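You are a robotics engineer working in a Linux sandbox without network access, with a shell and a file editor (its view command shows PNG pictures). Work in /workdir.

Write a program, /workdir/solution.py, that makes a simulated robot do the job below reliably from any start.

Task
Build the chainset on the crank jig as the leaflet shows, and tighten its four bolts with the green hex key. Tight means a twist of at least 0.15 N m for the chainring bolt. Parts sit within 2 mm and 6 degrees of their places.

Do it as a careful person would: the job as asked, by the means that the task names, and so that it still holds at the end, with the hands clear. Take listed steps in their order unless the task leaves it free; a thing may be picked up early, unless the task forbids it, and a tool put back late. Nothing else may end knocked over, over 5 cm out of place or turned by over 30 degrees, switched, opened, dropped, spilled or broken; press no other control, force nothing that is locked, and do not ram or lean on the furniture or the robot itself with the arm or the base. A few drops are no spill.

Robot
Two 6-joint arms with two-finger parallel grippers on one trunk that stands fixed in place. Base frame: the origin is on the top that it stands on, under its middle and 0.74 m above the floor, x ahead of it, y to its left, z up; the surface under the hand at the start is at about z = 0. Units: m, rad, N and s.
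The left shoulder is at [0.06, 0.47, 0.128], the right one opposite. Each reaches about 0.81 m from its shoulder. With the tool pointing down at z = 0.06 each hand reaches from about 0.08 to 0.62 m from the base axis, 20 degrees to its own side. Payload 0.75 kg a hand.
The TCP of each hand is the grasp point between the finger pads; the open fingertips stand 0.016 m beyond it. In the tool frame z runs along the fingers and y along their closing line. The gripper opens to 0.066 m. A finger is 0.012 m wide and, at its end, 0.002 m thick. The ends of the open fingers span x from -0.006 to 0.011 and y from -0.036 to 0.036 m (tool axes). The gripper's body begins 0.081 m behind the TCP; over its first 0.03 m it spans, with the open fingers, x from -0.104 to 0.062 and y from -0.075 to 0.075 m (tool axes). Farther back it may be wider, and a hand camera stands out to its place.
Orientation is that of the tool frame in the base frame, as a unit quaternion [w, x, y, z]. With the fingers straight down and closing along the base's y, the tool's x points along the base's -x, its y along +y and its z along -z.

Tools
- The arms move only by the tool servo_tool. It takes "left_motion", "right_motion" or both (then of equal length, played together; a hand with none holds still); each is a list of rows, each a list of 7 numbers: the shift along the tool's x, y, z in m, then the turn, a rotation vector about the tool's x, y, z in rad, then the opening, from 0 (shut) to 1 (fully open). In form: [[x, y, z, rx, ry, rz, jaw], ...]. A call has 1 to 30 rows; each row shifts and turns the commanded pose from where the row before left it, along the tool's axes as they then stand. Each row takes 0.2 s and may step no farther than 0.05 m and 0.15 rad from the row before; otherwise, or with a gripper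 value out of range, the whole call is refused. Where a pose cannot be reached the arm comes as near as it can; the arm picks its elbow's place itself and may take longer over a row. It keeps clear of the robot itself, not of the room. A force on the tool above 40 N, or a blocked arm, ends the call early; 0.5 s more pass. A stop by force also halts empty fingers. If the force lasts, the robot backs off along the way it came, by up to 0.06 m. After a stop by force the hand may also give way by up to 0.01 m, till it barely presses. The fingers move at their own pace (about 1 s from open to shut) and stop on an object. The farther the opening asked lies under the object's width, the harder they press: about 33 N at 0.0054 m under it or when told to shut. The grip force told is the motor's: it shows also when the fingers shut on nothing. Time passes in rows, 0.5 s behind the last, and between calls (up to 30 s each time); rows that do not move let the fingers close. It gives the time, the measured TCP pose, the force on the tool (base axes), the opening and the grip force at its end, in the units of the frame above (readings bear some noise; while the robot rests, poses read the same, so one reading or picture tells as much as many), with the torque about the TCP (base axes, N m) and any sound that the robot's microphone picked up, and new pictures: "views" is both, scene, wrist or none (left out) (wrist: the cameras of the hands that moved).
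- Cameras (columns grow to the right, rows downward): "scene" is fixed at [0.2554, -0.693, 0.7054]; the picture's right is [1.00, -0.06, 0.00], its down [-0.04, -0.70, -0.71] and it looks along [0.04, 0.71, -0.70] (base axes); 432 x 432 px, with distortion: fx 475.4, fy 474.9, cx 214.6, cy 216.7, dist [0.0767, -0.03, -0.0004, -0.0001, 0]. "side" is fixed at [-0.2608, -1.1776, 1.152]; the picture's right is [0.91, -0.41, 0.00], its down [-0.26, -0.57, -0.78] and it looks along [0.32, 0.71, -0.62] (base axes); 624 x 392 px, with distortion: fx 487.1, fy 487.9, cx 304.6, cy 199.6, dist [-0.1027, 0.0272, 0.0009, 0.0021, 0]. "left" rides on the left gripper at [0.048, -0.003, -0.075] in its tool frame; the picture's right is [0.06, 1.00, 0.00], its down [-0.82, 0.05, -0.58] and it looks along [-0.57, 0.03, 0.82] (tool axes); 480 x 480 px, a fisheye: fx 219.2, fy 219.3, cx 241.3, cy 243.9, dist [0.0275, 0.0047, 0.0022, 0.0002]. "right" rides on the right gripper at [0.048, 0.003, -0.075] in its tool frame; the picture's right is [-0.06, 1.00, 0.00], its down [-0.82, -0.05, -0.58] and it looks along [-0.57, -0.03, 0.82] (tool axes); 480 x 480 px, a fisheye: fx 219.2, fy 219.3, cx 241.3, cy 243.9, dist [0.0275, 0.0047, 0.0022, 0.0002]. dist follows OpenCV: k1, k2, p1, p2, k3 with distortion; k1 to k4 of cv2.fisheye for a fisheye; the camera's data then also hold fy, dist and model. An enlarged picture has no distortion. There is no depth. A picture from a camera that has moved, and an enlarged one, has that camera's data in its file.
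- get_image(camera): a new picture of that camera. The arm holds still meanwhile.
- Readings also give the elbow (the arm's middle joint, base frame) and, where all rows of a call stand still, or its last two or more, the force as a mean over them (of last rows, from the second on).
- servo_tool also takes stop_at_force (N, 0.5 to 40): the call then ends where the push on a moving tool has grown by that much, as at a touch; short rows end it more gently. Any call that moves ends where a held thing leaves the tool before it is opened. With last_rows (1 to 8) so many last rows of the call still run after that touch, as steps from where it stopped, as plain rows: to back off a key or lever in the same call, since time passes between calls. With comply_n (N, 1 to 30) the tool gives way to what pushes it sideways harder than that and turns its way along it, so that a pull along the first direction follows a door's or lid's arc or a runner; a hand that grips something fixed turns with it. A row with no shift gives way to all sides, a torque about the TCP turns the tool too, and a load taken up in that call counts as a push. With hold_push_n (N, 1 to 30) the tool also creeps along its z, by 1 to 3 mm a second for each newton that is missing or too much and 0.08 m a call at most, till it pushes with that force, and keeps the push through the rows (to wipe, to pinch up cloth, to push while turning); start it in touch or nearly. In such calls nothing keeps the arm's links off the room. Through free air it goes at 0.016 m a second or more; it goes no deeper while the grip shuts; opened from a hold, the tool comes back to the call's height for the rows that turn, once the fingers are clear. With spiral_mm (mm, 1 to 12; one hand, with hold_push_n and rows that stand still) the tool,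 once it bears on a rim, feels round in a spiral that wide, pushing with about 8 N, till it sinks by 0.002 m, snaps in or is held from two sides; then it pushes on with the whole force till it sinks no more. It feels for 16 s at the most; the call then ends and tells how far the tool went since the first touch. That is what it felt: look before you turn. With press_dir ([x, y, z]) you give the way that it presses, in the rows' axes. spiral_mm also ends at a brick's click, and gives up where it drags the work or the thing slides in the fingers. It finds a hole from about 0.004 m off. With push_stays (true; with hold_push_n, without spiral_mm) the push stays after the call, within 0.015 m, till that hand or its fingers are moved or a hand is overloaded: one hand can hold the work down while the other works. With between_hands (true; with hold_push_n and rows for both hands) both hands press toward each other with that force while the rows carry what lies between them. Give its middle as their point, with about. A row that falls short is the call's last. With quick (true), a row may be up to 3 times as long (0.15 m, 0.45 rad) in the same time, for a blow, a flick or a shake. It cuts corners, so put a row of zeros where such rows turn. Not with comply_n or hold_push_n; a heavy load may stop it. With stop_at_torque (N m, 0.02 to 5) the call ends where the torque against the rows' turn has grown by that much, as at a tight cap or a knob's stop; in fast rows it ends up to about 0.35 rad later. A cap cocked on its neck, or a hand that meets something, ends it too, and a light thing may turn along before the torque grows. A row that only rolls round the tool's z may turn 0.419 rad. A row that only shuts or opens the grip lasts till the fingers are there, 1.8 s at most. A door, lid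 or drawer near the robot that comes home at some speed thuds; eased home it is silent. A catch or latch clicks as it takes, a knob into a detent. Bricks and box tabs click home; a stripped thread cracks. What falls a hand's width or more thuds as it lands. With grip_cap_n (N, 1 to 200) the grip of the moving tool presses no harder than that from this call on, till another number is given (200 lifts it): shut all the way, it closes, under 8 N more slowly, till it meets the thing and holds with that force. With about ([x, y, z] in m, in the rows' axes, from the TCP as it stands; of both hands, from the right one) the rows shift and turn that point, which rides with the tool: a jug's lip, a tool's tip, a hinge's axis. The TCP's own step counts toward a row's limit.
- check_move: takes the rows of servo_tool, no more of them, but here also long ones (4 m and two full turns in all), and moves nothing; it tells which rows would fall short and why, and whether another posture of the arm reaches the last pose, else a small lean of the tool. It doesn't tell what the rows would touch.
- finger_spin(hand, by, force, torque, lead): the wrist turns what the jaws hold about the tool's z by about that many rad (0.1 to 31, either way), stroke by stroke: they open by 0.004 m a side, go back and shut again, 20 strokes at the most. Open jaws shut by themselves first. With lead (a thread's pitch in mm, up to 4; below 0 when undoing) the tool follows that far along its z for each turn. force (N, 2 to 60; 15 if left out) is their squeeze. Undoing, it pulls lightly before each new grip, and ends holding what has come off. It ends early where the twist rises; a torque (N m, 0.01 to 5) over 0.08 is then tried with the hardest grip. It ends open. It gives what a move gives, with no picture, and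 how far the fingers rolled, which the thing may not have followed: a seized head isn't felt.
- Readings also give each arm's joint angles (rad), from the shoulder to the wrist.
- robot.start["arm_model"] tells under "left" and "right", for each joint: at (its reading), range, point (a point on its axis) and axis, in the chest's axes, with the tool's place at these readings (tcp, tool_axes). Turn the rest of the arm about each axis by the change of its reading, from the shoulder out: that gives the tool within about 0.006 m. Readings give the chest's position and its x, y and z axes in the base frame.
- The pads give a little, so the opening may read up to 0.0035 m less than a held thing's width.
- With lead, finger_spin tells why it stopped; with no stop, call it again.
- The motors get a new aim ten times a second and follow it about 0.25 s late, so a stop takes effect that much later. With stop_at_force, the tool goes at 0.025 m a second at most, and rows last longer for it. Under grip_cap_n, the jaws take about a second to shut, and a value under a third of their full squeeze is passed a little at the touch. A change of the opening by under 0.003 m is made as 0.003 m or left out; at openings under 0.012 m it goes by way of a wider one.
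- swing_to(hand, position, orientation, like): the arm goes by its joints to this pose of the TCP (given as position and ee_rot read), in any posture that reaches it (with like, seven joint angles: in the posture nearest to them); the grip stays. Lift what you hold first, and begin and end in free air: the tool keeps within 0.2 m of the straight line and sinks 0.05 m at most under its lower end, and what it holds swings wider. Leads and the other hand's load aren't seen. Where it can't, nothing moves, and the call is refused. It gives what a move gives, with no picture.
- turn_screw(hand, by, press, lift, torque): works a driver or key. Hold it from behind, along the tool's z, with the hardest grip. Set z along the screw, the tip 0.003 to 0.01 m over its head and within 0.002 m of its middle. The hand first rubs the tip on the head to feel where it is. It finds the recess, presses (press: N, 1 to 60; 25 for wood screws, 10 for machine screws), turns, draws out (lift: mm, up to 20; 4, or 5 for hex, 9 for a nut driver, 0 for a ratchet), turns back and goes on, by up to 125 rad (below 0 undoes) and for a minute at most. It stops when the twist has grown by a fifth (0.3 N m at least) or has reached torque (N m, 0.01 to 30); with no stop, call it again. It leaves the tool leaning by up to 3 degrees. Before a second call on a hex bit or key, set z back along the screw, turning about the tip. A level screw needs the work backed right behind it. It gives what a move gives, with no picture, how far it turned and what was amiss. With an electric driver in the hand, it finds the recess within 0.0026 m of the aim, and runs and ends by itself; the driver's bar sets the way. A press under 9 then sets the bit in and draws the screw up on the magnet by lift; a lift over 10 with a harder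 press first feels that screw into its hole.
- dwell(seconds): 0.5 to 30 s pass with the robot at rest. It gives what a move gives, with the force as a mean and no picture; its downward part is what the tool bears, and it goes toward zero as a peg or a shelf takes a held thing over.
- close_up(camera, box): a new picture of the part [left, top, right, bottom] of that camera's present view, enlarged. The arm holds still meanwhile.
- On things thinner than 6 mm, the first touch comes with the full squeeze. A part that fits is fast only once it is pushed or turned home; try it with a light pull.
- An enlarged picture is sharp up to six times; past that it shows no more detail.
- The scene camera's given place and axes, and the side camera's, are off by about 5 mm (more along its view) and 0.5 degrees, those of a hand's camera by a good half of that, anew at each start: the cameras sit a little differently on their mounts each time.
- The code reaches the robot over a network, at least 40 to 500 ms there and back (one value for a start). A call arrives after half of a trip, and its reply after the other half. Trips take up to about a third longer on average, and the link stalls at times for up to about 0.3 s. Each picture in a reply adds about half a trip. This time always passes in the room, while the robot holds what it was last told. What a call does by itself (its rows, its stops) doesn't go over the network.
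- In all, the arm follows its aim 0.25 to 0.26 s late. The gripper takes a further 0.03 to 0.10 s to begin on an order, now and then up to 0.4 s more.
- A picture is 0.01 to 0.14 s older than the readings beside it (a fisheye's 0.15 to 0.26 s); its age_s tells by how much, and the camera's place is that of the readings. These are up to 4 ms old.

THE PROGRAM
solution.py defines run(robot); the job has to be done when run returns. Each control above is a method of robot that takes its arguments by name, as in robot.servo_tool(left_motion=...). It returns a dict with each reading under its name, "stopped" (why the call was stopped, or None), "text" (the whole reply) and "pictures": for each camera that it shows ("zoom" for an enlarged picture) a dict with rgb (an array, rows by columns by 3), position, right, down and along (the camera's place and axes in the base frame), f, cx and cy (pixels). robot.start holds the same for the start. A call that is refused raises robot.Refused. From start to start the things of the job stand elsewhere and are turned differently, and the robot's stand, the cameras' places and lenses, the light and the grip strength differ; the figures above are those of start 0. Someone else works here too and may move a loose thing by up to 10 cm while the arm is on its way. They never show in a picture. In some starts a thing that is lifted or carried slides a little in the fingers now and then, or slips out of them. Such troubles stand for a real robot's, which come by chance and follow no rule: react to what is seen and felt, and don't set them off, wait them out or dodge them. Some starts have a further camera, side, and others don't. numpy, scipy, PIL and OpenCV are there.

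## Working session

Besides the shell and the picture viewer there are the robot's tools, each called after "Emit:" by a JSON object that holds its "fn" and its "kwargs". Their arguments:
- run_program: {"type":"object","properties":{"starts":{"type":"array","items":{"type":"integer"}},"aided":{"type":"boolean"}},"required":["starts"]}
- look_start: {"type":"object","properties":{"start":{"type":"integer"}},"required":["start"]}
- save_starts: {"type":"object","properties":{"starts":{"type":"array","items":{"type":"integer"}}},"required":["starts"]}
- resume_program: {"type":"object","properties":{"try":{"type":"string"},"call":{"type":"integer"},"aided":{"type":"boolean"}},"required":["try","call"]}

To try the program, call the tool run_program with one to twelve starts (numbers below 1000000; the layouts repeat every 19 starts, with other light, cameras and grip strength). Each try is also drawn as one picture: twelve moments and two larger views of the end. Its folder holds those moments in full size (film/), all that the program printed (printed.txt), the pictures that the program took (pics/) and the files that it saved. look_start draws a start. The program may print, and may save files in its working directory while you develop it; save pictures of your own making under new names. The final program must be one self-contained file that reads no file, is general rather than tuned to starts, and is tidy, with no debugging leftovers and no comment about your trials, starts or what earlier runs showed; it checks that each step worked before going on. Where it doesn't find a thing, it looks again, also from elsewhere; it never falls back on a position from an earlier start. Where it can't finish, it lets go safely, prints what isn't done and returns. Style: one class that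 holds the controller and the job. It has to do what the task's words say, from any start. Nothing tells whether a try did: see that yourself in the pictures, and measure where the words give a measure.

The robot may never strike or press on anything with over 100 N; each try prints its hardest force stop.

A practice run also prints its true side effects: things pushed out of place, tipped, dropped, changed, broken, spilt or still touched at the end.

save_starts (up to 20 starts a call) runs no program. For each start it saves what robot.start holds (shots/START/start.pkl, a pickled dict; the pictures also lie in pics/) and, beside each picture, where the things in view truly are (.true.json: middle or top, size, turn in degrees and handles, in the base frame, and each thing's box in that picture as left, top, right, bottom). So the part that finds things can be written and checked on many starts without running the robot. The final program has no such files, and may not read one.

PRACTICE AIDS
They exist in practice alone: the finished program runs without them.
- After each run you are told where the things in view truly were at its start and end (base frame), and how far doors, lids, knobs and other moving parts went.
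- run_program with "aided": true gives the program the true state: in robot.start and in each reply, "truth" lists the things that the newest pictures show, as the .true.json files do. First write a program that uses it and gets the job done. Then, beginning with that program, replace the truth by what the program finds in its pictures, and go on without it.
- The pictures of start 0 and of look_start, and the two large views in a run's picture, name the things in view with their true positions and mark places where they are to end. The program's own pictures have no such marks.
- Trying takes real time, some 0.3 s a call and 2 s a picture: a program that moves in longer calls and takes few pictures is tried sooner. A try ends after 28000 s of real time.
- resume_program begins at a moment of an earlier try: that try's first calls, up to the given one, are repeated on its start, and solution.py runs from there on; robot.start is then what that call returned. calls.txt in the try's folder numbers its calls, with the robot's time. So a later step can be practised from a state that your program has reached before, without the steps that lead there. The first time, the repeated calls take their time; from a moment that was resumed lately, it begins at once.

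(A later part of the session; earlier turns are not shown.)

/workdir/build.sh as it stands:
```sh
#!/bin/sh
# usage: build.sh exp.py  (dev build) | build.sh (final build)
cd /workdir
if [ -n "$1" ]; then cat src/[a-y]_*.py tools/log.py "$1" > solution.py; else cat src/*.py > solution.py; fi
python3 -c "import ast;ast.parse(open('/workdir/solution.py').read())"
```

```bash
cd /workdir && cat src/g_move.py; cat src/i_bolts.py
```

```text
    # ------------------------------------------------------------ moving

    def ground(self, without=()):
        return terrain(self.bench(without) + self.fixtures())

    def ease(self, arm, tool):
        return leeway(arm.side, self.joints_for(arm, tool))

    def play(self, arm, aims, rest=1):
        """Sends the motors a run of aims (joint angles), a row each."""
        rows, jaw, arm.watching = [], float(arm.jaw / FULL_OPENING), False
        for aim in aims:
            step = six_of(inv(arm.command) @ forward(arm.side, np.clip(aim, JOINT_LOW + 0.02, JOINT_HIGH - 0.02)))
            parts = int(max(norm(step[:3]) / 48, norm(step[3:]) / (0.145 if norm(step[:5]) > 1e-8 else 0.4))) + 1
            for way in [arm.command @ nudge(step * (k + 1) / parts) for k in range(parts)]:
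                rows.append((six_of(inv(arm.command) @ way) * np.repeat([0.001, 1], 3)).round(8).tolist() + [jaw])
                arm.command = way
        rows += [[0.0] * 6 + [jaw]] * rest
        for first in range(0, len(rows), 30):
            reply = self.note(self.robot.servo_tool(**{arm.side + '_motion': rows[first:first + 30]}))
            if reply['stopped'] or 'out of reach' in reply['text']:
                arm.command = read_pose(reply, arm.side)
                raise RuntimeError(f'the {arm.side} arm did not finish a move')

    def steer(self, arm, path, rest=1, free=True):
        """Takes the joints through these readings, with their aims leading by their play and sag.

        The robot's commanded pose drifts from the sum of the rows; where a free move ends tells by how much.
        """
        if not passable(path):
            raise RuntimeError(f'the {arm.side} arm cannot reach a pose on its way')
        aims, turned_at, way = [], arm.joints, np.zeros(6)
        for joints in path:
            going = (np.abs(joints - turned_at) > 0.4 * SCATTER) | ((joints - turned_at) * way > 0)
            way, turned_at = np.where(going, np.sign(joints - turned_at), way), np.where(going, joints, turned_at)
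            aims.append(joints + lead(joints, way) + arm.lag * way)
        self.play(arm, aims, rest)
        if free and arm.force < 15:
            short = np.clip(path[-1] - arm.joints, -0.02, 0.02)
            believed = forward(arm.side, aims[-1] - 0.3 * np.abs(way) * short)
            arm.command = believed @ inv(forward(arm.side, aims[-1])) @ arm.command
            arm.lag = np.clip(arm.lag + 0.1 * way * short, -2 * SCATTER, 2 * SCATTER)

    def set_jaw(self, arm, opening):
        rest = 2 + int(abs(opening - arm.opening) / 12)
        arm.jaw = min(opening, FULL_OPENING)
        self.play(arm, [], rest)

    def within_reach(self, arm, tool):
        """Joint readings for a pose on the way, drawn in or pushed out if it lies too far or too near; or None."""
        foot = self.foot(arm)
        for shift in np.outer(range(50), (3, -2)).ravel():
            pose = frame(shift * unit((foot - tool)[:3, 3] * (1, 1, 0))) @ tool
            joints = self.joints_for(arm, pose)
            if (joints is not None and joints[2] > 0.4 and joints[4] < JOINT_HIGH[4] - 0.03
                    and own_gap(joints, inv(foot) @ pose) > -2):
                return joints
        return None

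    def line(self, arm, start, goal, pace):
        step = six_of(inv(start) @ goal)
        count = int(max(norm(step[:3]), 250 * norm(step[3:])) / pace) + 1
        return [self.within_reach(arm, start @ nudge(step * (k + 1) / count)) for k in range(count)]

    def slide(self, arm, goal, pace=10.0, free=True):
        """Moves the tool in a straight line, by `pace` millimetres a row."""
        self.steer(arm, self.line(arm, self.tool(arm), goal, pace), free=free)

    def sink(self, arm, goal, within, tries, free=False):
        """Takes the tool to a goal's height by the shoulder alone."""
        for _ in range(tries):
            short = (self.tool(arm) - goal)[2, 3]
            if abs(short) > within and arm.force < 20:
                rate = (self.tool(arm, arm.joints + 1e-3 * SHOULDER_ONLY) - self.tool(arm))[2, 3] / 1e-3
                turns = np.linspace(0, short / rate, int(abs(short) / 3) + 3)[1:]
                self.steer(arm, [arm.joints - SHOULDER_ONLY * turn for turn in turns], free=free)

    def twist(self, arm, by, point=(0, 0, 0)):
        """Turns the motors' aim about the tool's z through a point of the tool."""
        turns = np.linspace(0, by, int(abs(by) / 0.39) + 3)[1:]
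        self.play(arm, [backward(arm.side, arm.command @ about(point, turn)) for turn in turns])

    def flank(self, arm, joints):
        """Points on the forearm, the hand and its load."""
        links = self.links(arm, joints)
        return np.vstack([apply(links[2], FOREARM_POINTS), apply(links[-1], self.bulk(arm)[::2])])

    def bulk(self, arm):
        """Points on the hand and its load, in the tool's frame."""
        return np.vstack([HAND_POINTS, finger_points(max(arm.opening, arm.jaw)),
                          outline(arm.held, arm.grip) if arm.held else np.zeros((0, 3))])

    def gap(self, arm, joints):
        """The arm's distance from the other one at these readings; less if it is near itself or its joints' ends."""
        other, tool = self.other(arm), inv(self.foot(arm)) @ self.tool(arm, joints)
        return min(cdist(self.flank(arm, joints), self.flank(other, other.joints)).min(),
                   38 + own_gap(joints, tool), 50 + 140 * leeway(arm.side, joints))

    def route(self, arm, goal):
        """A path for the tool and its load to a pose in free air: over the bench, round the mast and the other arm."""
        start, end = self.tool(arm), self.within_reach(arm, goal)
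        if end is None:
            return [None]
        step = six_of(inv(start) @ goal)
        count = int(max(norm(step[:3]) / 24, norm(step[3:]) / 0.09, np.abs(end - arm.joints).max() / 0.09)) + 1
        shares = np.linspace(0, 1, 3 * count + 1)
        shares = 0.5 * shares + 0.5 * np.sin(shares * np.pi / 2) ** 2
        direct = [(self.tool(arm, arm.joints + (end - arm.joints) * share), abs(np.sin(np.pi * share)) ** 0.7)
                  for share in shares]
        heights, points, away = self.ground()[10], self.bulk(arm), np.sign(self.foot(arm)[0, 3])
        best, widest = [None], min(20, self.gap(arm, arm.joints) - 3)
        enough = min(45, self.gap(arm, arm.joints) - 3, self.gap(arm, end) - 3)
        for aside in (0, 70, 140):
            routes = []
            for forth in (0, 50, 110, 180):
                poses = [at(bulge * away * aside, bulge * forth) @ pose for pose, bulge in direct]
                cruise = max(pose[2, 3] + 16 - headroom(heights, apply(pose, points)) for pose in poses)
                routes.append((cruise + 0.3 * forth, [at(z=max(0, cruise - pose[2, 3])) @ pose for pose in poses[::3]]))
            for _, poses in sorted(routes, key=lambda route: route[0]):
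                path = self.line(arm, start, poses[0], 15) + [self.within_reach(arm, pose) for pose in poses[1:]]
                path += self.line(arm, poses[-1], self.tool(arm, end), 15)
                gap = min(self.gap(arm, joints) for joints in path) if passable(path) else -np.inf
                if gap > max(widest, enough):
                    return path
                if gap > widest:
                    best, widest = path, gap
        return best

    def travel(self, arm, goal):
        path = self.route(arm, goal)
        if self.other(arm).watching and not passable(path):
            self.other(arm).watching = False
            self.park(self.other(arm))
            path = self.route(arm, goal)
        self.steer(arm, path)

    def upright(self, arm, point, roll, lean=0.0, carried=(0, 0, 0)):
        """The tool pointing down, rolled against the arm's plane, with one of its points at a place."""
        pose = hand_pose((0, 0, 0), bearing(point - self.foot(arm)[:3, 3]) - roll, lean)
        return frame(point - apply(pose, carried)) @ pose

    def hover(self, point, height, roll=0.0):
        """Brings a free hand's camera to a height, as nearly over a point as it can; gives that arm."""
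        heights, options = self.ground()[10], []
        points = np.vstack([HAND_POINTS, finger_points(FULL_OPENING)])
        for arm, back, forth, swing in itertools.product(self.arms.values(), range(-120, 400, 30), (0, 60, -60, 140, -140),
                                                         (0, 0.7, -0.7, 1.6, -1.6)):
            outward = (point - self.foot(arm)[:3, 3]) * (1, 1, 0)
            place = np.r_[point[:2], height] - back * unit(outward) + forth * EY
            cost = np.hypot(back, forth) + 30 * abs(swing) + 0.1 * norm(self.tool(arm)[:3, 3] - place)
            options += [] if arm.held else [(cost, arm, place, swing)]
        for _, arm, place, swing in sorted(options, key=lambda option: option[0]):
            pose = self.upright(arm, place, roll + swing, 0.1, arm.mount[:3, 3])
            if (self.strain(arm, pose, 0) < 2.5
                    and min(headroom(heights, apply(at(y=y) @ pose, points)) for y in (0, -25)) > 18):
                self.park(self.other(arm))
                arm.jaw = FULL_OPENING
                if passable(self.route(arm, pose)):
                    self.travel(arm, pose)
                    return arm
        raise RuntimeError('no hand finds a place to look from')

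    def stand_by(self, arm, point):
        """Brings the hand's camera to where it sees a point from the side, clear of the hand that works there."""
        ground, worker, options = self.ground(), self.other(arm), []
        home, hand = bearing(self.foot(arm)[:3, 3] - point), shifted([finger_shade(worker.opening, 3)], self.tool(worker))
        for side, swing, lean, (out, up) in itertools.product(np.arange(-1.2, 1.3, 0.3), (0.3, -0.3, 0.7, -0.7),
                                                              (0.65, 0.9, 1.05), ((165, 125), (140, 135))):
            place = point + np.r_[polar(out, home + side), up]
            pose = hand_pose((0, 0, 0), home + side + swing, lean)
            pose = frame(place - (pose @ arm.mount)[:3, 3]) @ pose
            cost = self.strain(arm, pose, 0) + 0.3 * abs(side) + up / 30
            if cost < np.inf and self.sees(arm, pose, [point], 50).all():
                across = abs(unit(place - point) @ self.tool(worker)[:3, 1]) * (worker.held != 'key')
                hidden = hidden_by(shifted(hand, frame(-place)), point - place + np.outer((0, 6, 12), EZ)).sum()
                options.append((cost + 2 * across + hidden + crowding(ground, pose, finger_points(FULL_OPENING)), pose))
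        for cost, pose in sorted(options, key=lambda option: option[0]):
            arm.jaw = 30
            if cost < np.inf and self.gap(arm, self.joints_for(arm, pose)) > 50 and passable(self.route(arm, pose)):
                if apart(pose, self.tool(arm), 150) > 12:
                    self.travel(arm, pose)
                arm.watching = True
                return

    def park(self, arm):
        goal = nudge(self.errors[:6]) @ self.base @ PARKED[arm.side]
        if apart(self.tool(arm), goal, 150) > 40:
            self.travel(arm, goal)

    def settle(self, arm, goal, point, limits, above=0.0, tries=8):
        """Trims the joints till a point of the tool is within `limits` (level, height, tilt, yaw) of its goal.

        The joints stick and slip, so as few as possible are moved. With `above` the tool stays so much short
        of the goal along the way that the shoulder alone would take it.
        """
        weights = 1 / np.array(limits)[[0, 0, 1, 2, 2, 3]]
        for tries_left in range(tries, -1, -1):
            tool = self.tool(arm)
            axes = np.array([link[:3, :3] @ axis for link, axis in zip(self.links(arm, arm.joints), JOINT_AXES)])
            levers = apply(tool, point) - np.array(self.links(arm, arm.joints))[:6, :3, 3]
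            slopes = np.c_[np.cross(axes, levers), axes].T
            sinking = slopes[:, 1] / slopes[2, 1]
            miss = np.r_[apply(goal, point) - apply(tool, point), six_of(goal @ inv(tool))[3:]] + above * sinking
            scale = np.diag(weights)
            if above:
                scale[:2, 2] = -weights[:2] * sinking[:2]
            miss, slopes = scale @ miss, scale @ slopes
            if max(norm(miss[:2]), abs(miss[2]), norm(miss[3:5]), abs(miss[5])) < 1 or not tries_left:
                return bool(tries_left)
            options = []
            for used in list(itertools.product((0, 1), repeat=6))[1:]:
                turns = np.linalg.lstsq(slopes * used, miss, rcond=None)[0]
                options.append((np.sum((miss - slopes @ turns) ** 2) + 0.15 * np.sum((slopes * used * SCATTER) ** 2), turns))
            turns = min(options, key=lambda option: option[0])[1]
            self.steer(arm, [arm.joints + turns])


    # ------------------------------------------------------------ bolts and key

    def built(self, without):
        """The terrain as it will be with the rings on the crank."""
        places = {**self.places, **{name: seats_of(kind_of(name), post)[0][0] for name, post in ORDER}}
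        return terrain([piece(name, pose) for name, pose in places.items() if name != without] + self.fixtures())

    def clear_away(self, name):
        """Takes a bolt one step away from where the rings would shut it in; true once it lies clear."""
        ground, seats = self.built(name), seats_of('bolt', BOLTS[name])
        if self.holder(name):
            return self.lay_down(self.holder(name), self.stopovers(name, seats, ground))
        if name not in self.places:
            return not (name in self.lost and self.search([name]))
        now, then = ([pick.cost for pick in self.picks(name, g)] + [np.inf] for g in (self.ground([name]), ground))
        return then[0] <= max(now[0], 1.5) or self.take(name, self.plan(name, self.stopovers(name, seats, ground)))

    def check_height(self, arm, name):
        """Looks at a bolt in its post; gives how far it has yet to go down, and how far it went since the last look."""
        seat = self.places[name]
        pose, score = self.measure(arm, self.look_at(arm, name, seat), name, seat, (0.1, 0.1, 3, 0.01, 0.01, 0.01))
        seen, captive = score > FITS['bolt'].sure, (seat - JIG_HUB)[2, 3] < STACK['bolt'] - 2.5
        if not (seen or captive):
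            self.lose(name, seat)
            raise RuntimeError(f'{name} is no longer in its post')
        gone = (seat - pose)[2, 3] * seen
        self.places[name] = at(z=-gone) @ seat
        return (self.places[name] - JIG_HUB)[2, 3] - BOLT_HOME, gone

    def start_bolt(self, name):
        """Sets a bolt in its post and runs it nearly down with the fingers; true once that is done."""
        if not self.advance(name, seats_of('bolt', BOLTS[name])):
            return False
        arm = self.arms['left']
        self.park(self.other(arm))
        arm.jaw = 24

        def over_head(rise):
            return self.upright(arm, apply(self.places[name], (0, 0, BOLT_SHANK + 2 + TIP_Z + rise)), -2.75)

        self.travel(arm, over_head(22))
        self.check_height(arm, name)
        self.slide(arm, over_head(2), 6)
        for _ in range(14):
            to_go, gone = self.check_height(arm, name)
            down = to_go < (1.3 if gone > 0.3 else 2.5)
            if down:
                break
            turn = min((to_go - 0.7) * 2 * np.pi / PITCH, 5.5)
            self.settle(arm, over_head(0), (0, 0, TIP_Z), (0.9, 1.3, 0.025, 0.15), tries=3)
            self.set_jaw(arm, 10)
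            self.sink(arm, over_head(-1.2), 0.3, 1)
            self.twist(arm, turn)
            self.set_jaw(arm, 22)
            self.twist(arm, -turn)
        self.slide(arm, over_head(22), 6)
        return down

    def hand_over(self, giver):
        """Passes the key, upright, between the right hand at its handle's end and the left hand above it."""
        taker, (left, right) = self.other(giver), self.arms.values()
        options, ground, home = [], self.ground(), bearing((self.foot(right) - self.foot(left))[:3, 3])
        for number, (tool, width, cost) in enumerate(pinches('key', np.eye(4), taker is left)):
            tools = {taker.side: tool, giver.side: inv(giver.grip)}
            if taker is right:
                cost += self.placing(right, inv(tool), width, seats_of('key'), [0], ground).cost
            if tools['left'][:3, 0] @ tools['right'][:3, 3] > 5:
                for x, y, turn in itertools.product(range(-180, 61, 40), (0, 50), (0, 0.3, -0.3, 0.6, -0.6)):
                    key = at(x, y, 100, home + turn - bearing(-tools['right'][:3, 2]))
                    strain = self.strain(left, key @ tools['left'], 45) + sum(
                        self.strain(right, key @ tools['right'] @ at(z=-back), 0) for back in (0, 90))
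                    options.append(Record(cost=cost + strain + abs(turn) / 2, arm=taker, name='key', number=number,
                                          key=key, tool=tool, width=width, gap=8, from_top=taker is left))
        pick = min(options, key=lambda option: option.cost)
        self.park(taker)
        self.travel(giver, pick.key @ inv(giver.grip))
        self.check_load(giver, pick.key)
        self.places['key'] = self.tool(giver) @ giver.grip
        pick.tool, taker.jaw = self.places['key'] @ pick.tool, 40
        aside = {'left': at(-80, 0, 45), 'right': frame(90 * way_out(self.tool(right) if giver is right else pick.tool))}
        self.travel(taker, aside[taker.side] @ pick.tool)
        self.slide(taker, frame(40 * way_out(pick.tool)) @ pick.tool, 15)
        self.pinch(pick)
        giver.held, parting = None, self.tool(giver)
        self.set_jaw(giver, 36)
        self.slide(giver, frame(40 * way_out(parting)) @ parting, 8)
        self.slide(giver, aside[giver.side] @ parting, 15)
        self.park(giver)
        self.measure_grip(taker, taker, self.photo(taker, outline('key', self.tool(taker) @ taker.grip), 20))

    def fetch_key(self):
        """Brings the key one step nearer to the left hand, which alone reaches all four bolts from above."""
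        seats = seats_of('key')
        if self.holder('key'):
            self.regrip(self.holder('key'), seats)
        elif 'key' in self.places:
            picks = self.picks('key', self.ground(['key']))
            best = min(picks, key=lambda pick: pick.cost + 4 * (pick.arm.side == 'left'), default=None)
            self.take('key', self.plan('key', seats) or best)
        else:
            self.advance('key', seats)

    def draw_key(self, name):
        """Eases the key off and draws it out, watching that the chainset does not come up with it."""
        left, right = self.arms.values()
        seat, tip, lowest = self.places[name], left.grip[:3, 3], np.inf

        def bolt_height():
            view = self.photo(right, outline(name, seat), 28)
            return self.measure(right, view, name, seat, (0.5, 0.5, 3, 0.02, 0.02, 0.01))[0][2, 3]

        for _ in range(8):
            for _ in range(6):
                if left.torque > -0.08:
                    self.twist(left, -0.04 - 0.2 * max(left.torque, 0), tip)
            self.twist(left, 0.06, tip)
            low, lowest = self.tool(left), min(lowest, bolt_height())
            self.slide(left, at(z=9.5) @ low, 1.5, free=False)
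            if bolt_height() < lowest + 1.2:
                return self.slide(left, at(z=22) @ low, 4, free=False)
            self.slide(left, at(z=-2) @ low, 2, free=False)
            lowest += 0.3
        raise RuntimeError('the key sticks')

    def tighten(self, name):
        """Sets the key in a bolt and gives it one stroke; true once the bolt is tight."""
        left, right = self.arms.values()
        if not self.drives_key(left):
            return self.fetch_key()

        def head(rise=0):
            return apply(self.places[name], (0, 0, BOLT_SHANK + BOLT_HEAD + rise))

        def over_head(rise, roll=-2.3):
            return self.upright(left, head(rise), roll, carried=left.grip[:3, 3])

        self.travel(left, over_head(25, 0.6))
        self.stand_by(right, head())
        self.check_height(right, name)
        left.doubt = np.diag([1.5, 1, 2.5, 0.03, 0.05, 0.01]) ** 2
        for rise, roll in ((25, 0.6), (22, -0.9), (18, -2.3), (5, -2.3)):
            self.slide(left, over_head(rise, roll), 30 if rise > 10 else 6)
            self.check_load(left, frame(head()))
        if norm(left.grip[:2, 3]) > 7 or left.grip[2, 3] > KEY_LENGTH + 5:
            return self.hand_over(left)
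        if not self.thread(left, over_head(0) @ left.grip, 1.5, 0.6):
            return self.draw_key(name)
        self.sink(left, over_head(-7), 0.5, 1)
        while left.torque < TIGHT and left.joints[5] < 2.7:
            self.twist(left, 0.3 if left.torque < 0.15 else 0.1, left.grip[:3, 3])
        tight = left.torque >= TIGHT
        self.draw_key(name)
        return tight

    def put_key_back(self):
        left = self.arms['left']
        return self.hand_over(left) if self.drives_key(left) else self.advance('key', seats_of('key'))
```

```bash
cd /workdir && cat src/h_handle.py src/j_job.py src/z_run.py
```

```text
    # ------------------------------------------------------------ planning

    def strain(self, arm, tool, back):
        """A cost for how hard a pose, and one on the way out of it, is to reach past the mast and the arm itself."""
        cost = 0
        for shift in (0, back)[:1 + bool(back)]:
            pose = frame(shift * np.r_[1.4 * way_out(tool)[:2], 1]) @ tool
            joints = self.joints_for(arm, pose) if tool[2, 2] < 0.3 else None
            ease = leeway(arm.side, joints) + 0.05 * bool(shift)
            if ease > 0.07:
                forearm = np.linspace(SHOULDER[arm.side], apply(inv(self.base) @ pose, -HAND * EZ), 20)
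                ease, gap = min(ease, (norm(forearm[:, :2]).min() - 95) / 100), own_gap(joints, inv(self.foot(arm)) @ pose)
            if ease <= 0.07 or gap < -shift:
                return np.inf
            cost = max(cost, 6 * max(0, 0.4 - ease) + max(0, 24 - gap) / 6 + 0.05 * abs(joints[5]))
        return cost

    def picks(self, name, ground):
        """The ways in which either arm can take a part from where it lies, the best first."""
        kind, pose, found = kind_of(name), self.places[name], []
        for (number, (tool, width, cost)), gap in itertools.product(enumerate(pinches(kind, pose)), (5, 2.5)):
            cost += (5 - gap) / 4 + crowding(ground, tool, finger_points(width + 2 * gap))
            cost += sum(apart(tool, fumble, 30) < 6 for fumble in self.fumbles)
            found += [Record(cost=cost + self.strain(arm, tool, 30), arm=arm, name=name, number=number, tool=tool,
                             grip=grip_of(kind, pose, tool), width=width, gap=gap, from_top=False)
                      for arm in self.arms.values() if cost < np.inf]
        return sorted((pick for pick in found if pick.cost < np.inf), key=lambda pick: pick.cost)

    def placing(self, arm, grip, width, seats, drops, ground, least=np.inf):
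        """The best of the seats for a part that is held so, and how far above it the fingers have to let go."""
        best = Record(cost=least, seat=None, drop=0)
        for seat, extra in seats:
            tool = seat @ inv(grip)
            cost = extra + self.strain(arm, tool, 25) if extra < best.cost else np.inf
            if cost < best.cost:
                squeeze, drop = min((crowding(ground, at(z=drop) @ tool, finger_points(width + 4)) + 0.1 * drop, drop)
                                    for drop in drops)
                if cost + squeeze < best.cost:
                    best = Record(cost=cost + squeeze, seat=seat, drop=drop)
        return best

    def plan(self, name, seats, least=np.inf):
        """The best pick for taking a part from where it lies to one of the seats, or None."""
        ground, best = self.ground({name} - {'crank'}), None
        for pick in self.picks(name, ground)[:300]:
            place = self.placing(pick.arm, pick.grip, pick.width, seats, FITS[kind_of(name)].drops, ground, least - pick.cost)
            if place.seat is not None:
                best, least = pick, pick.cost + place.cost
        return best

    def stopovers(self, name, seats, ground):
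        """Free places, each with a cost, from which a part can be taken straight to one of its seats.

        A small part may be set down there on an edge, to tip over the rest of the way.
        """
        kind = kind_of(name)
        if kind == 'key':
            return [(at(110, 25, BOARD_TOP + 2, yaw * DEG) @ RESTS[kind][0][0] @ at(yaw=flip), 0)
                    for yaw in range(0, 360, 20) for flip in (0, np.pi)]
        if kind in LARGE:
            return [(STANDS[kind] @ at(yaw=k * np.pi / 2), 0) for k in range(4 if kind in RIMS else 1)]
        rest, onward, found = RESTS[kind][0][0], [], []
        for (tool, width, cost), arm in itertools.product(pinches(kind, rest)[:4 * len(LEANS[kind])], self.arms.values()):
            cost += self.placing(arm, grip_of(kind, rest, tool), width, seats, FITS[kind].drops, ground).cost
            onward.append((cost, arm, tool, finger_points(width + 10)))
        onward = sorted(onward, key=lambda way: way[0])[:4]
        for x, y, yaw in itertools.product(range(-140, 141, 40), (5, 30, 55), range(0, 360, 20)):
            spot = at(x, y, BOARD_TOP, yaw * DEG)
            if height_at(ground[10], apply(spot, 1.5 * outline(name, rest))).max() <= BOARD_TOP:
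                cost = min(cost + self.strain(arm, spot @ tool, 30) + crowding(ground, spot @ tool, fingers)
                           for cost, arm, tool, fingers in onward)
                found += [(spot @ frame(7.5 * EX, EY * tilt * DEG) @ at(-7.5) @ rest, cost + tilt / 10) for tilt in (0, 12, 24)]
        return sorted(found, key=lambda seat: seat[1])

    # ------------------------------------------------------------ taking and placing

    def pinch(self, pick):
        """Brings the open fingers round a part from close by, looking at it on the way, and shuts them."""
        arm, name, goal, kind = pick.arm, pick.name, pick.tool, kind_of(pick.name)
        above = min(9, norm((goal - self.foot(arm))[:2, 3]) / 45) if way_out(goal) is EZ else 9
        for back, spread in ((16, (3, 3, 0.5, 0.01, 0.01, 0.06)), (above, (0.7, 0.7, 0.3, 0.01, 0.01, 0.02))):
            self.check_place(arm, name, np.maximum(spread, (kind == 'key') * np.repeat([1.5, 0.02], 3)))
            tools = pinches(kind, self.places[name], pick.from_top)
            goal = tools[pick.number % len(tools)][0]
            if apart(goal, pick.tool, 30) > (14 if kind == 'key' else 8):
                raise RuntimeError(f'{name} has moved')
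            arm.jaw = pick.width + 2 * pick.gap
            self.slide(arm, frame(back * way_out(goal)) @ goal)
        if way_out(goal) is EZ:
            self.settle(arm, goal, PADS[:3, 3], (0.9, 3, 0.025, 0.03), above, tries=4)
            self.sink(arm, at(z=-0.7) @ goal, 1.3, 6, free=True)
        else:
            self.slide(arm, goal, 5)
            self.settle(arm, goal, PADS[:3, 3], (1.2, 1, 0.02, 0.03), tries=4)
        slip = (inv(self.tool(arm) @ PADS) @ goal @ PADS)[:3, 3] * (1, 0, 1)
        self.set_jaw(arm, 0)
        if arm.opening < 4 and kind in ROUND:
            self.lose(name, self.places[name])
            self.phantoms.append(self.lost[name])
        if not pick.width - 4 < arm.opening < pick.width + 2:
            raise RuntimeError(f'the fingers missed {name}')
        arm.held, arm.grip, arm.doubt = name, frame(slip) @ grip_of(kind, self.places.pop(name), goal), GRIP_DOUBT
        self.seated.discard(name)

    def take(self, name, pick):
        """Fetches a part, lifts it and looks at how it is held."""
        if pick is None:
            self.lose(name, self.places[name])
            raise RuntimeError(f'no hand can take {name} where it lies')
        arm = pick.arm
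        self.park(self.other(arm))
        arm.jaw = max(pick.width + 2 * pick.gap, 30)
        self.fumbles.append(pick.tool)
        self.travel(arm, frame(42 * way_out(pick.tool)) @ pick.tool)
        self.pinch(pick)
        self.fumbles.pop()
        self.slide(arm, at(z=50 if pick.name == 'key' else 25) @ self.tool(arm), 6)
        self.check_load(arm, self.tool(arm) @ arm.grip)

    def approach(self, arm, seats, drops, above):
        """Carries the held part to a height over the seat that its grip suits best; gives that placing."""
        for _ in range(4):
            grip = arm.grip
            place = self.placing(arm, grip, arm.opening + 1, seats, drops, self.ground())
            if place.seat is None:
                break
            goal = at(z=above) @ place.seat @ inv(grip)
            if apart(goal, self.tool(arm), 150) > 60:
                self.park(self.other(arm))
                self.travel(arm, goal)
            else:
                self.slide(arm, goal)
            self.check_load(arm, at(z=above - 14) @ place.seat)
            if apart(grip, arm.grip, 30) < 4:
                return place
            seats = [(place.seat, -1), *seats]
        raise RuntimeError(f'{arm.held} lies badly in the fingers')

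    def thread(self, arm, mouth, depth, sway):
        """Aims the load at the pose where it enters, bears down and wiggles; true once it has gone `depth` in."""
        fit, press = FITS[kind_of(arm.held)], 3 if arm.held in RIMS else 4.5
        middle = np.mean(fit.bores, 0)
        self.settle(arm, mouth @ inv(arm.grip), apply(arm.grip, middle), fit.aim, above=3.5, tries=5)
        self.sink(arm, at(z=-press) @ mouth @ inv(arm.grip), 1.5, 2)
        for radius in (0, 1.0, 2.2):
            if radius or sway > 0.1:
                poses = [at(*polar(radius * np.sin(np.pi * t), 6 * np.pi * t), -press)
                         @ about(apply(mouth, middle), sway * np.sin(2 * np.pi * t)) for t in np.linspace(0, 1, 29)]
                self.steer(arm, [self.within_reach(arm, pose @ mouth @ inv(arm.grip)) for pose in poses], free=False)
            miss = apply(inv(mouth) @ self.check_load(arm, mouth, bent=True), fit.bores) - fit.bores
            if norm(miss[:, :2]).max() > 3.5:
                break
            if np.sort(miss[:, 2])[:2].max() < -depth and norm(miss[:, :2]).max() < min(fit.off[0], 2.5):
                return True
        return False

    def fit_on(self, arm, seats):
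        """Threads the held part on to what it sits on, and lets it go there; false if it will not go."""
        name, fit = arm.held, FITS[kind_of(arm.held)]
        for _ in range(5):
            place = self.approach(arm, seats, fit.drops, fit.entry + 14)
            seats, mouth = [(place.seat, -1), *seats], at(z=fit.entry) @ place.seat
            self.slide(arm, at(z=5) @ mouth @ inv(arm.grip), 5)
            if name in BOLTS and not self.other(arm).watching:
                self.stand_by(self.other(arm), mouth[:3, 3])
            self.check_load(arm, mouth)
            if self.thread(arm, mouth, min(1.6, 0.45 * fit.entry), 0.012):
                self.slide(arm, at(z=place.drop - 0.5) @ place.seat @ inv(arm.grip), 3, free=False)
                self.let_go(arm)
                if not self.check_seat(self.other(arm) if self.other(arm).watching else arm, name, place.seat):
                    self.lose(name, place.seat)
                return True
            self.slide(arm, at(z=12) @ self.tool(arm), 5, free=False)
        return False

    def lay_down(self, arm, seats):
        """Sets the held part down on the board: at one of the seats or, failing that, just as it hangs."""
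        name, ground, drops = arm.held, self.ground(), (0, 1, 2.5)
        loose = self.placing(arm, arm.grip, arm.opening + 1, seats, drops, ground).seat is None
        if loose:
            points = np.vstack([outline(name, arm.grip), finger_points(arm.opening + 8)])
            tools = [self.upright(arm, np.array([x, y, 0]), roll, carried=apply(arm.grip, MIDDLES[kind_of(name)]))
                     for x, y, roll in itertools.product(range(-240, 241, 40), (30, 60), (0, 1.5, -1.5))]
            tools = [at(z=1.5 - headroom(ground[10], apply(tool, points))) @ tool for tool in tools]
            goal = min(tools, key=lambda tool: self.strain(arm, tool, 20) + tool[2, 3] / 3)
            self.park(self.other(arm))
            self.travel(arm, at(z=14) @ goal)
        else:
            place = self.approach(arm, seats, drops, 14)
            goal = at(z=place.drop + 0.3) @ place.seat @ inv(arm.grip)
        self.slide(arm, at(z=4) @ goal, 5)
        self.sink(arm, goal, 1, 2)
        self.let_go(arm)
        if loose:
            self.lose(name, self.places[name])
        else:
            self.check_place(arm, name, (5, 5, 1, 0.02, 0.02, 0.06))

    def let_go(self, arm):
        """Opens the fingers as far as there is room, and takes them away."""
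        tool, ground = self.tool(arm), self.ground()
        gap = next((gap for gap in (16, 10) if crowding(ground, tool, finger_points(arm.opening + gap)) < 1.5), 6.5)
        self.places[arm.held], arm.held = tool @ arm.grip, None
        self.set_jaw(arm, arm.opening + gap)
        self.slide(arm, frame(24 * way_out(tool)) @ tool, 6)
        self.set_jaw(arm, 46)

    def regrip(self, arm, seats):
        """Parts with what the hand holds, so that it can be taken anew."""
        if self.drives_key(arm) or (arm.held, arm.side) == ('key', 'right'):
            self.hand_over(arm)
        else:
            self.lay_down(arm, self.stopovers(arm.held, seats, self.ground()))

    def advance(self, name, seats):
        """Takes a part one step nearer to its seat, from wherever it is; true once it is seen to sit there."""
        holder, fit, seat = self.holder(name), FITS[kind_of(name)], seats[0][0]
        if holder:
            suits = self.placing(holder, holder.grip, holder.opening + 1, seats, fit.drops, self.ground()).seat is not None
            if suits and self.fit_on(holder, seats):
                return name in self.seated
            self.regrip(holder, seats)
        elif name not in self.places:
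            middle = apply(seat, MIDDLES[kind_of(name)])
            if norm(self.lost.get(name, RACK) - middle) < fit.entry + 25:
                self.check_seat(self.hover(middle, 230), name, seat)
            if name not in self.places and not self.search([name]):
                raise RuntimeError(f'{name} cannot be found')
        elif name in BOLTS and norm(apply(inv(seat) @ self.places[name], [(0, 0, 0), (0, 0, 18)])[:, :2]).max() < 4:
            self.places[name] = self.places[name] if name in self.seated else seat
            self.seated.add(name)
        elif name not in self.seated:
            ground = self.ground([name])
            self.take(name, self.plan(name, seats, 4 if name in BOLTS else 7)
                      or self.plan(name, [*seats, *self.stopovers(name, seats, ground)])
                      or next(iter(self.picks(name, ground)), None))
        return name in self.seated

    def back_off(self, arm):
        """Takes the hand a little way out of the work, or sideways where it is up against either arm."""
        tool, options = self.tool(arm), []
        ways = [EZ if arm.held else way_out(tool)] + [np.r_[polar(1, k * np.pi / 4), 0.3] for k in range(8)]
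        for k, way in enumerate(ways):
            path = self.line(arm, tool, frame(24 * way) @ tool, 6)
            if passable(path):
                options.append((min(self.gap(arm, path[-1]), 36) - 10 * bool(k), path))
        self.steer(arm, max(options, key=lambda option: option[0], default=(0, [None]))[1], free=False)

    def recover(self):
        """After a mishap: notes what the hands have lost, and takes them clear of the work."""
        for arm in sorted(self.arms.values(), key=lambda arm: bool(arm.held)):
            self.play(arm, [], 2)
            self.places.pop(arm.held, None)
            if arm.held and arm.opening < 4:
                self.lose(arm.held, self.tool(arm) @ arm.grip)
                arm.held = None
            if not arm.held and arm.jaw < 12:
                self.set_jaw(arm, max(arm.opening + 7, 13))
            if apart(self.tool(arm), self.base @ PARKED[arm.side], 150) > 60:
                self.back_off(arm)

    def persist(self, step, *args):
        """Repeats a step till it tells that its work is done, recovering from mishaps in between."""
        mishaps, cleared = [], 0
        for _ in range(30):
            try:
                if len(mishaps) > cleared:
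                    self.recover()
                    cleared = len(mishaps)
                if step(*args):
                    return
            except RuntimeError as mishap:
                mishaps.append(str(mishap))
                if len(mishaps) > 9 or mishaps[-4:] == [str(mishap)] * 4:
                    raise
        raise RuntimeError('it took too many tries')

    # ------------------------------------------------------------ the job

    def swing_aside(self):
        for side, arm in self.arms.items():
            turn = np.roll(Rotation.from_matrix(PARKED[side][:3, :3]).as_quat(), 1)
            self.note(self.robot.swing_to(hand=side, position=(PARKED[side][:3, 3] / 1000).tolist(), orientation=turn.tolist()))
            arm.command = PARKED[side]

    def get_ready(self):
        """Finds the board, and learns how each arm's readings err."""
        pictures = self.robot.start['pictures']
        if not self.find_board(pictures):
            self.swing_aside()
            pictures = {name: self.robot.get_image(camera=name)['pictures'][name] for name in pictures}
            if not self.find_board(pictures):
                raise RuntimeError('the board is not to be seen')
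        for side, arm in self.arms.items():
            self.take_bearings(arm, view_of(pictures[side]))
        self.swing_aside()
        for side, spots in (('left', ((-200, 0), (-60, 40), (-60, -70))), ('right', ((120, 0), (200, 40), (250, -60)))):
            arm = self.arms[side]
            self.park(self.other(arm))
            arm.jaw, studied = 40, 0
            for spot, roll, lean in zip(spots, (1.4, 0, -1.4), (0.1, 0.4, 0.2)):
                outward = np.r_[unit(spot - self.foot(arm)[:2, 3]), 0]
                poses = [self.upright(arm, np.r_[spot, 150] - back * outward, roll, lean) for back in (0, 40, -40, 80, 120, 160, 200)]
                self.travel(arm, max(poses, key=lambda pose: min(self.ease(arm, pose), 0.1)))
                self.take_bearings(arm, self.photo(arm, self.camera(arm)[:3, 3] * (1, 1, 0), 150))
                studied += studied < 2 and self.study_fingers(arm)

    def find_bolts(self):
        """Looks for the bolts; one that is hidden as yet is looked for again when its turn comes."""
        self.search([name for name in BOLTS if name not in self.places])
        return True

    def check_work(self):
        """Looks from above whether the chainset still sits down on its jig; if not, presses on the crank."""
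        self.seated.discard('crank')
        arm = self.hover(apply(JIG_HUB, MIDDLES['crank']), 230)
        if self.check_seat(arm, 'crank', JIG_HUB):
            return True
        touch = self.upright(arm, apply(JIG_HUB, (110, 0, 12)), 0, carried=(TIP_MIDDLE, 0, TIP_Z))
        self.set_jaw(arm, 4)
        self.travel(arm, at(z=25) @ touch)
        for rise in (-8, 25):
            self.slide(arm, at(z=rise) @ touch, 4, free=False)
        raise RuntimeError('the crank is not seen to sit down on its jig')

    def steps(self):
        """The job in its order: what a step does, its method, and the method's arguments."""
        return [('finding the bolts', self.find_bolts),
                *[(f'laying {name} clear of the jig', self.clear_away, name) for name in BOLTS],
                *[(f'fitting {name}', self.advance, name, seats_of(kind_of(name), post)) for name, post in ORDER],
                *[(f'starting {name}', self.start_bolt, name) for name in BOLTS],
                *[(f'tightening {name}', self.tighten, name) for name in BOLTS],
                ('putting the key back', self.put_key_back),
                ('checking the chainset', self.check_work)]

    def stand_clear(self):
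        """Sets down whatever is still held, and takes both hands away."""
        for arm in sorted(self.arms.values(), key=lambda arm: bool(arm.held)):
            if arm.held:
                self.lay_down(arm, [])
            self.park(arm)
        return True

    def build(self):
        to_do = self.steps()
        try:
            self.get_ready()
            try:
                while to_do:
                    self.persist(*to_do[0][1:])
                    to_do.pop(0)
            finally:
                self.persist(self.stand_clear)
            print('The chainset is built and its four bolts are tight.')
        except (RuntimeError, self.robot.Refused) as trouble:
            print(f'Gave up, as {trouble}. Not done:', ', '.join(step[0] for step in to_do) or 'parking the hands')


def run(robot):
    ChainsetBuilder(robot).build()
```

```bash
cd /workdir && cp -r src keep/src_pre_tidy && ./build.sh && awk 'length>120{print FILENAME":"FNR": "$0}' src/*.py
python3 - <<'E'
import ast,re,collections
src=open('/workdir/solution.py').read()
t=ast.parse(src)
names=collections.Counter(re.findall(r'[A-Za-z_]\w*',src))
for n in ast.walk(t):
    if isinstance(n,ast.FunctionDef):
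        if names[n.name]<2: print('unused func',n.name)
        used={x.id for x in ast.walk(n) if isinstance(x,ast.Name) and isinstance(x.ctx,ast.Load)}
        for a in n.args.args:
            if a.arg not in used and a.arg!='self': print('unused arg',n.name,a.arg)
        st={x.id for x in ast.walk(n) if isinstance(x,ast.Name) and isinstance(x.ctx,ast.Store)}
        for s in st-used:
            if s!='_': print('unused local',n.name,s)
for n in t.body:
    if isinstance(n,ast.Assign):
        for x in ast.walk(n.targets[0]):
            if isinstance(x,ast.Name) and names[x.id]<2: print('unused const',x.id)
kw=collections.Counter(k.arg for n in ast.walk(t) if isinstance(n,ast.Call) and getattr(n.func,'id','')=='Record' for k in n.keywords)
attrs={n.attr for n in ast.walk(t) if isinstance(n,ast.Attribute) and isinstance(n.ctx,ast.Load)}
print('unused fields',[k for k in kw if k not in attrs])
E
grep -n "scores\b\|\.strain\b" tools/log.py tools/dry.py | head; grep -n "found.strain\|\.scores" src/*.py
```

```text
src/d_arm.py:85:     return 1e-3 * (np.array([2.4, 8.2 + 0.0385 * lever, 7.3, 3.4, 3.8, 3.5]) * way - [0, 6.2 + 0.0535 * lever, 6, 0, 0, 0])
src/d_arm.py:148:     edges = [((far + 0.5, inner, TIP_Z), (near - 0.5, inner, TIP_Z)), ((far, inner, TIP_Z), (far_up, inner_up, TIP_Z - 34)),
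src/d_arm.py:220:         heights, cv2.getStructuringElement(cv2.MORPH_ELLIPSE, (2 * abs(margin) + 1,) * 2)) for margin in (-3, 0, 2, 4, 10)}
src/e_core.py:32: ORDER = [('crank', None), ('guard', None), ('big', None), ('spacer0', 1), ('spacer1', 2), ('spacer2', 0), ('spacer3', 3),
src/e_core.py:51:                                      trim=np.zeros(6), blur=SLACK, held=None, grip=None, doubt=GRIP_DOUBT, watching=False)
src/f_look.py:41:         half = int(np.clip(np.ptp(pixels, axis=0).max() / 2 + arm.lens.f[0] * np.arctan(pad / norm(points).min()), 38, 140))
src/f_look.py:156:         """Looks from one place after another, the likeliest first, for these parts of one kind; true if it finds all."""
src/g_move.py:146:         for arm, back, forth, swing in itertools.product(self.arms.values(), range(-120, 400, 30), (0, 60, -60, 140, -140),
src/g_move.py:166:         home, hand = bearing(self.foot(arm)[:3, 3] - point), shifted([finger_shade(worker.opening, 3)], self.tool(worker))
src/g_move.py:213:                 options.append((np.sum((miss - slopes @ turns) ** 2) + 0.15 * np.sum((slopes * used * SCATTER) ** 2), turns))
src/h_handle.py:12:                 ease, gap = min(ease, (norm(forearm[:, :2]).min() - 95) / 100), own_gap(joints, inv(self.foot(arm)) @ pose)
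src/h_handle.py:46:             place = self.placing(pick.arm, pick.grip, pick.width, seats, FITS[kind_of(name)].drops, ground, least - pick.cost)
src/h_handle.py:63:         for (tool, width, cost), arm in itertools.product(pinches(kind, rest)[:4 * len(LEANS[kind])], self.arms.values()):
src/h_handle.py:72:                 found += [(spot @ frame(7.5 * EX, EY * tilt * DEG) @ at(-7.5) @ rest, cost + tilt / 10) for tilt in (0, 12, 24)]
src/h_handle.py:219:             suits = self.placing(holder, holder.grip, holder.opening + 1, seats, fit.drops, self.ground()).seat is not None
src/i_bolts.py:80:         aside = {'left': at(-80, 0, 45), 'right': frame(90 * way_out(self.tool(right) if giver is right else pick.tool))}
src/j_job.py:6:             self.note(self.robot.swing_to(hand=side, position=(PARKED[side][:3, 3] / 1000).tolist(), orientation=turn.tolist()))
src/j_job.py:26:                 poses = [self.upright(arm, np.r_[spot, 150] - back * outward, roll, lean) for back in (0, 40, -40, 80, 120, 160, 200)]
unused func __init__
unused fields ['scores']
tools/log.py:60:    say('~match', view.n, callers(1), pieces[0].name if len(pieces) == 1 else len(pieces), 'score', float(m.score), 'n', m.count, 'strain', float(m.strain), m.step * D6)
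```

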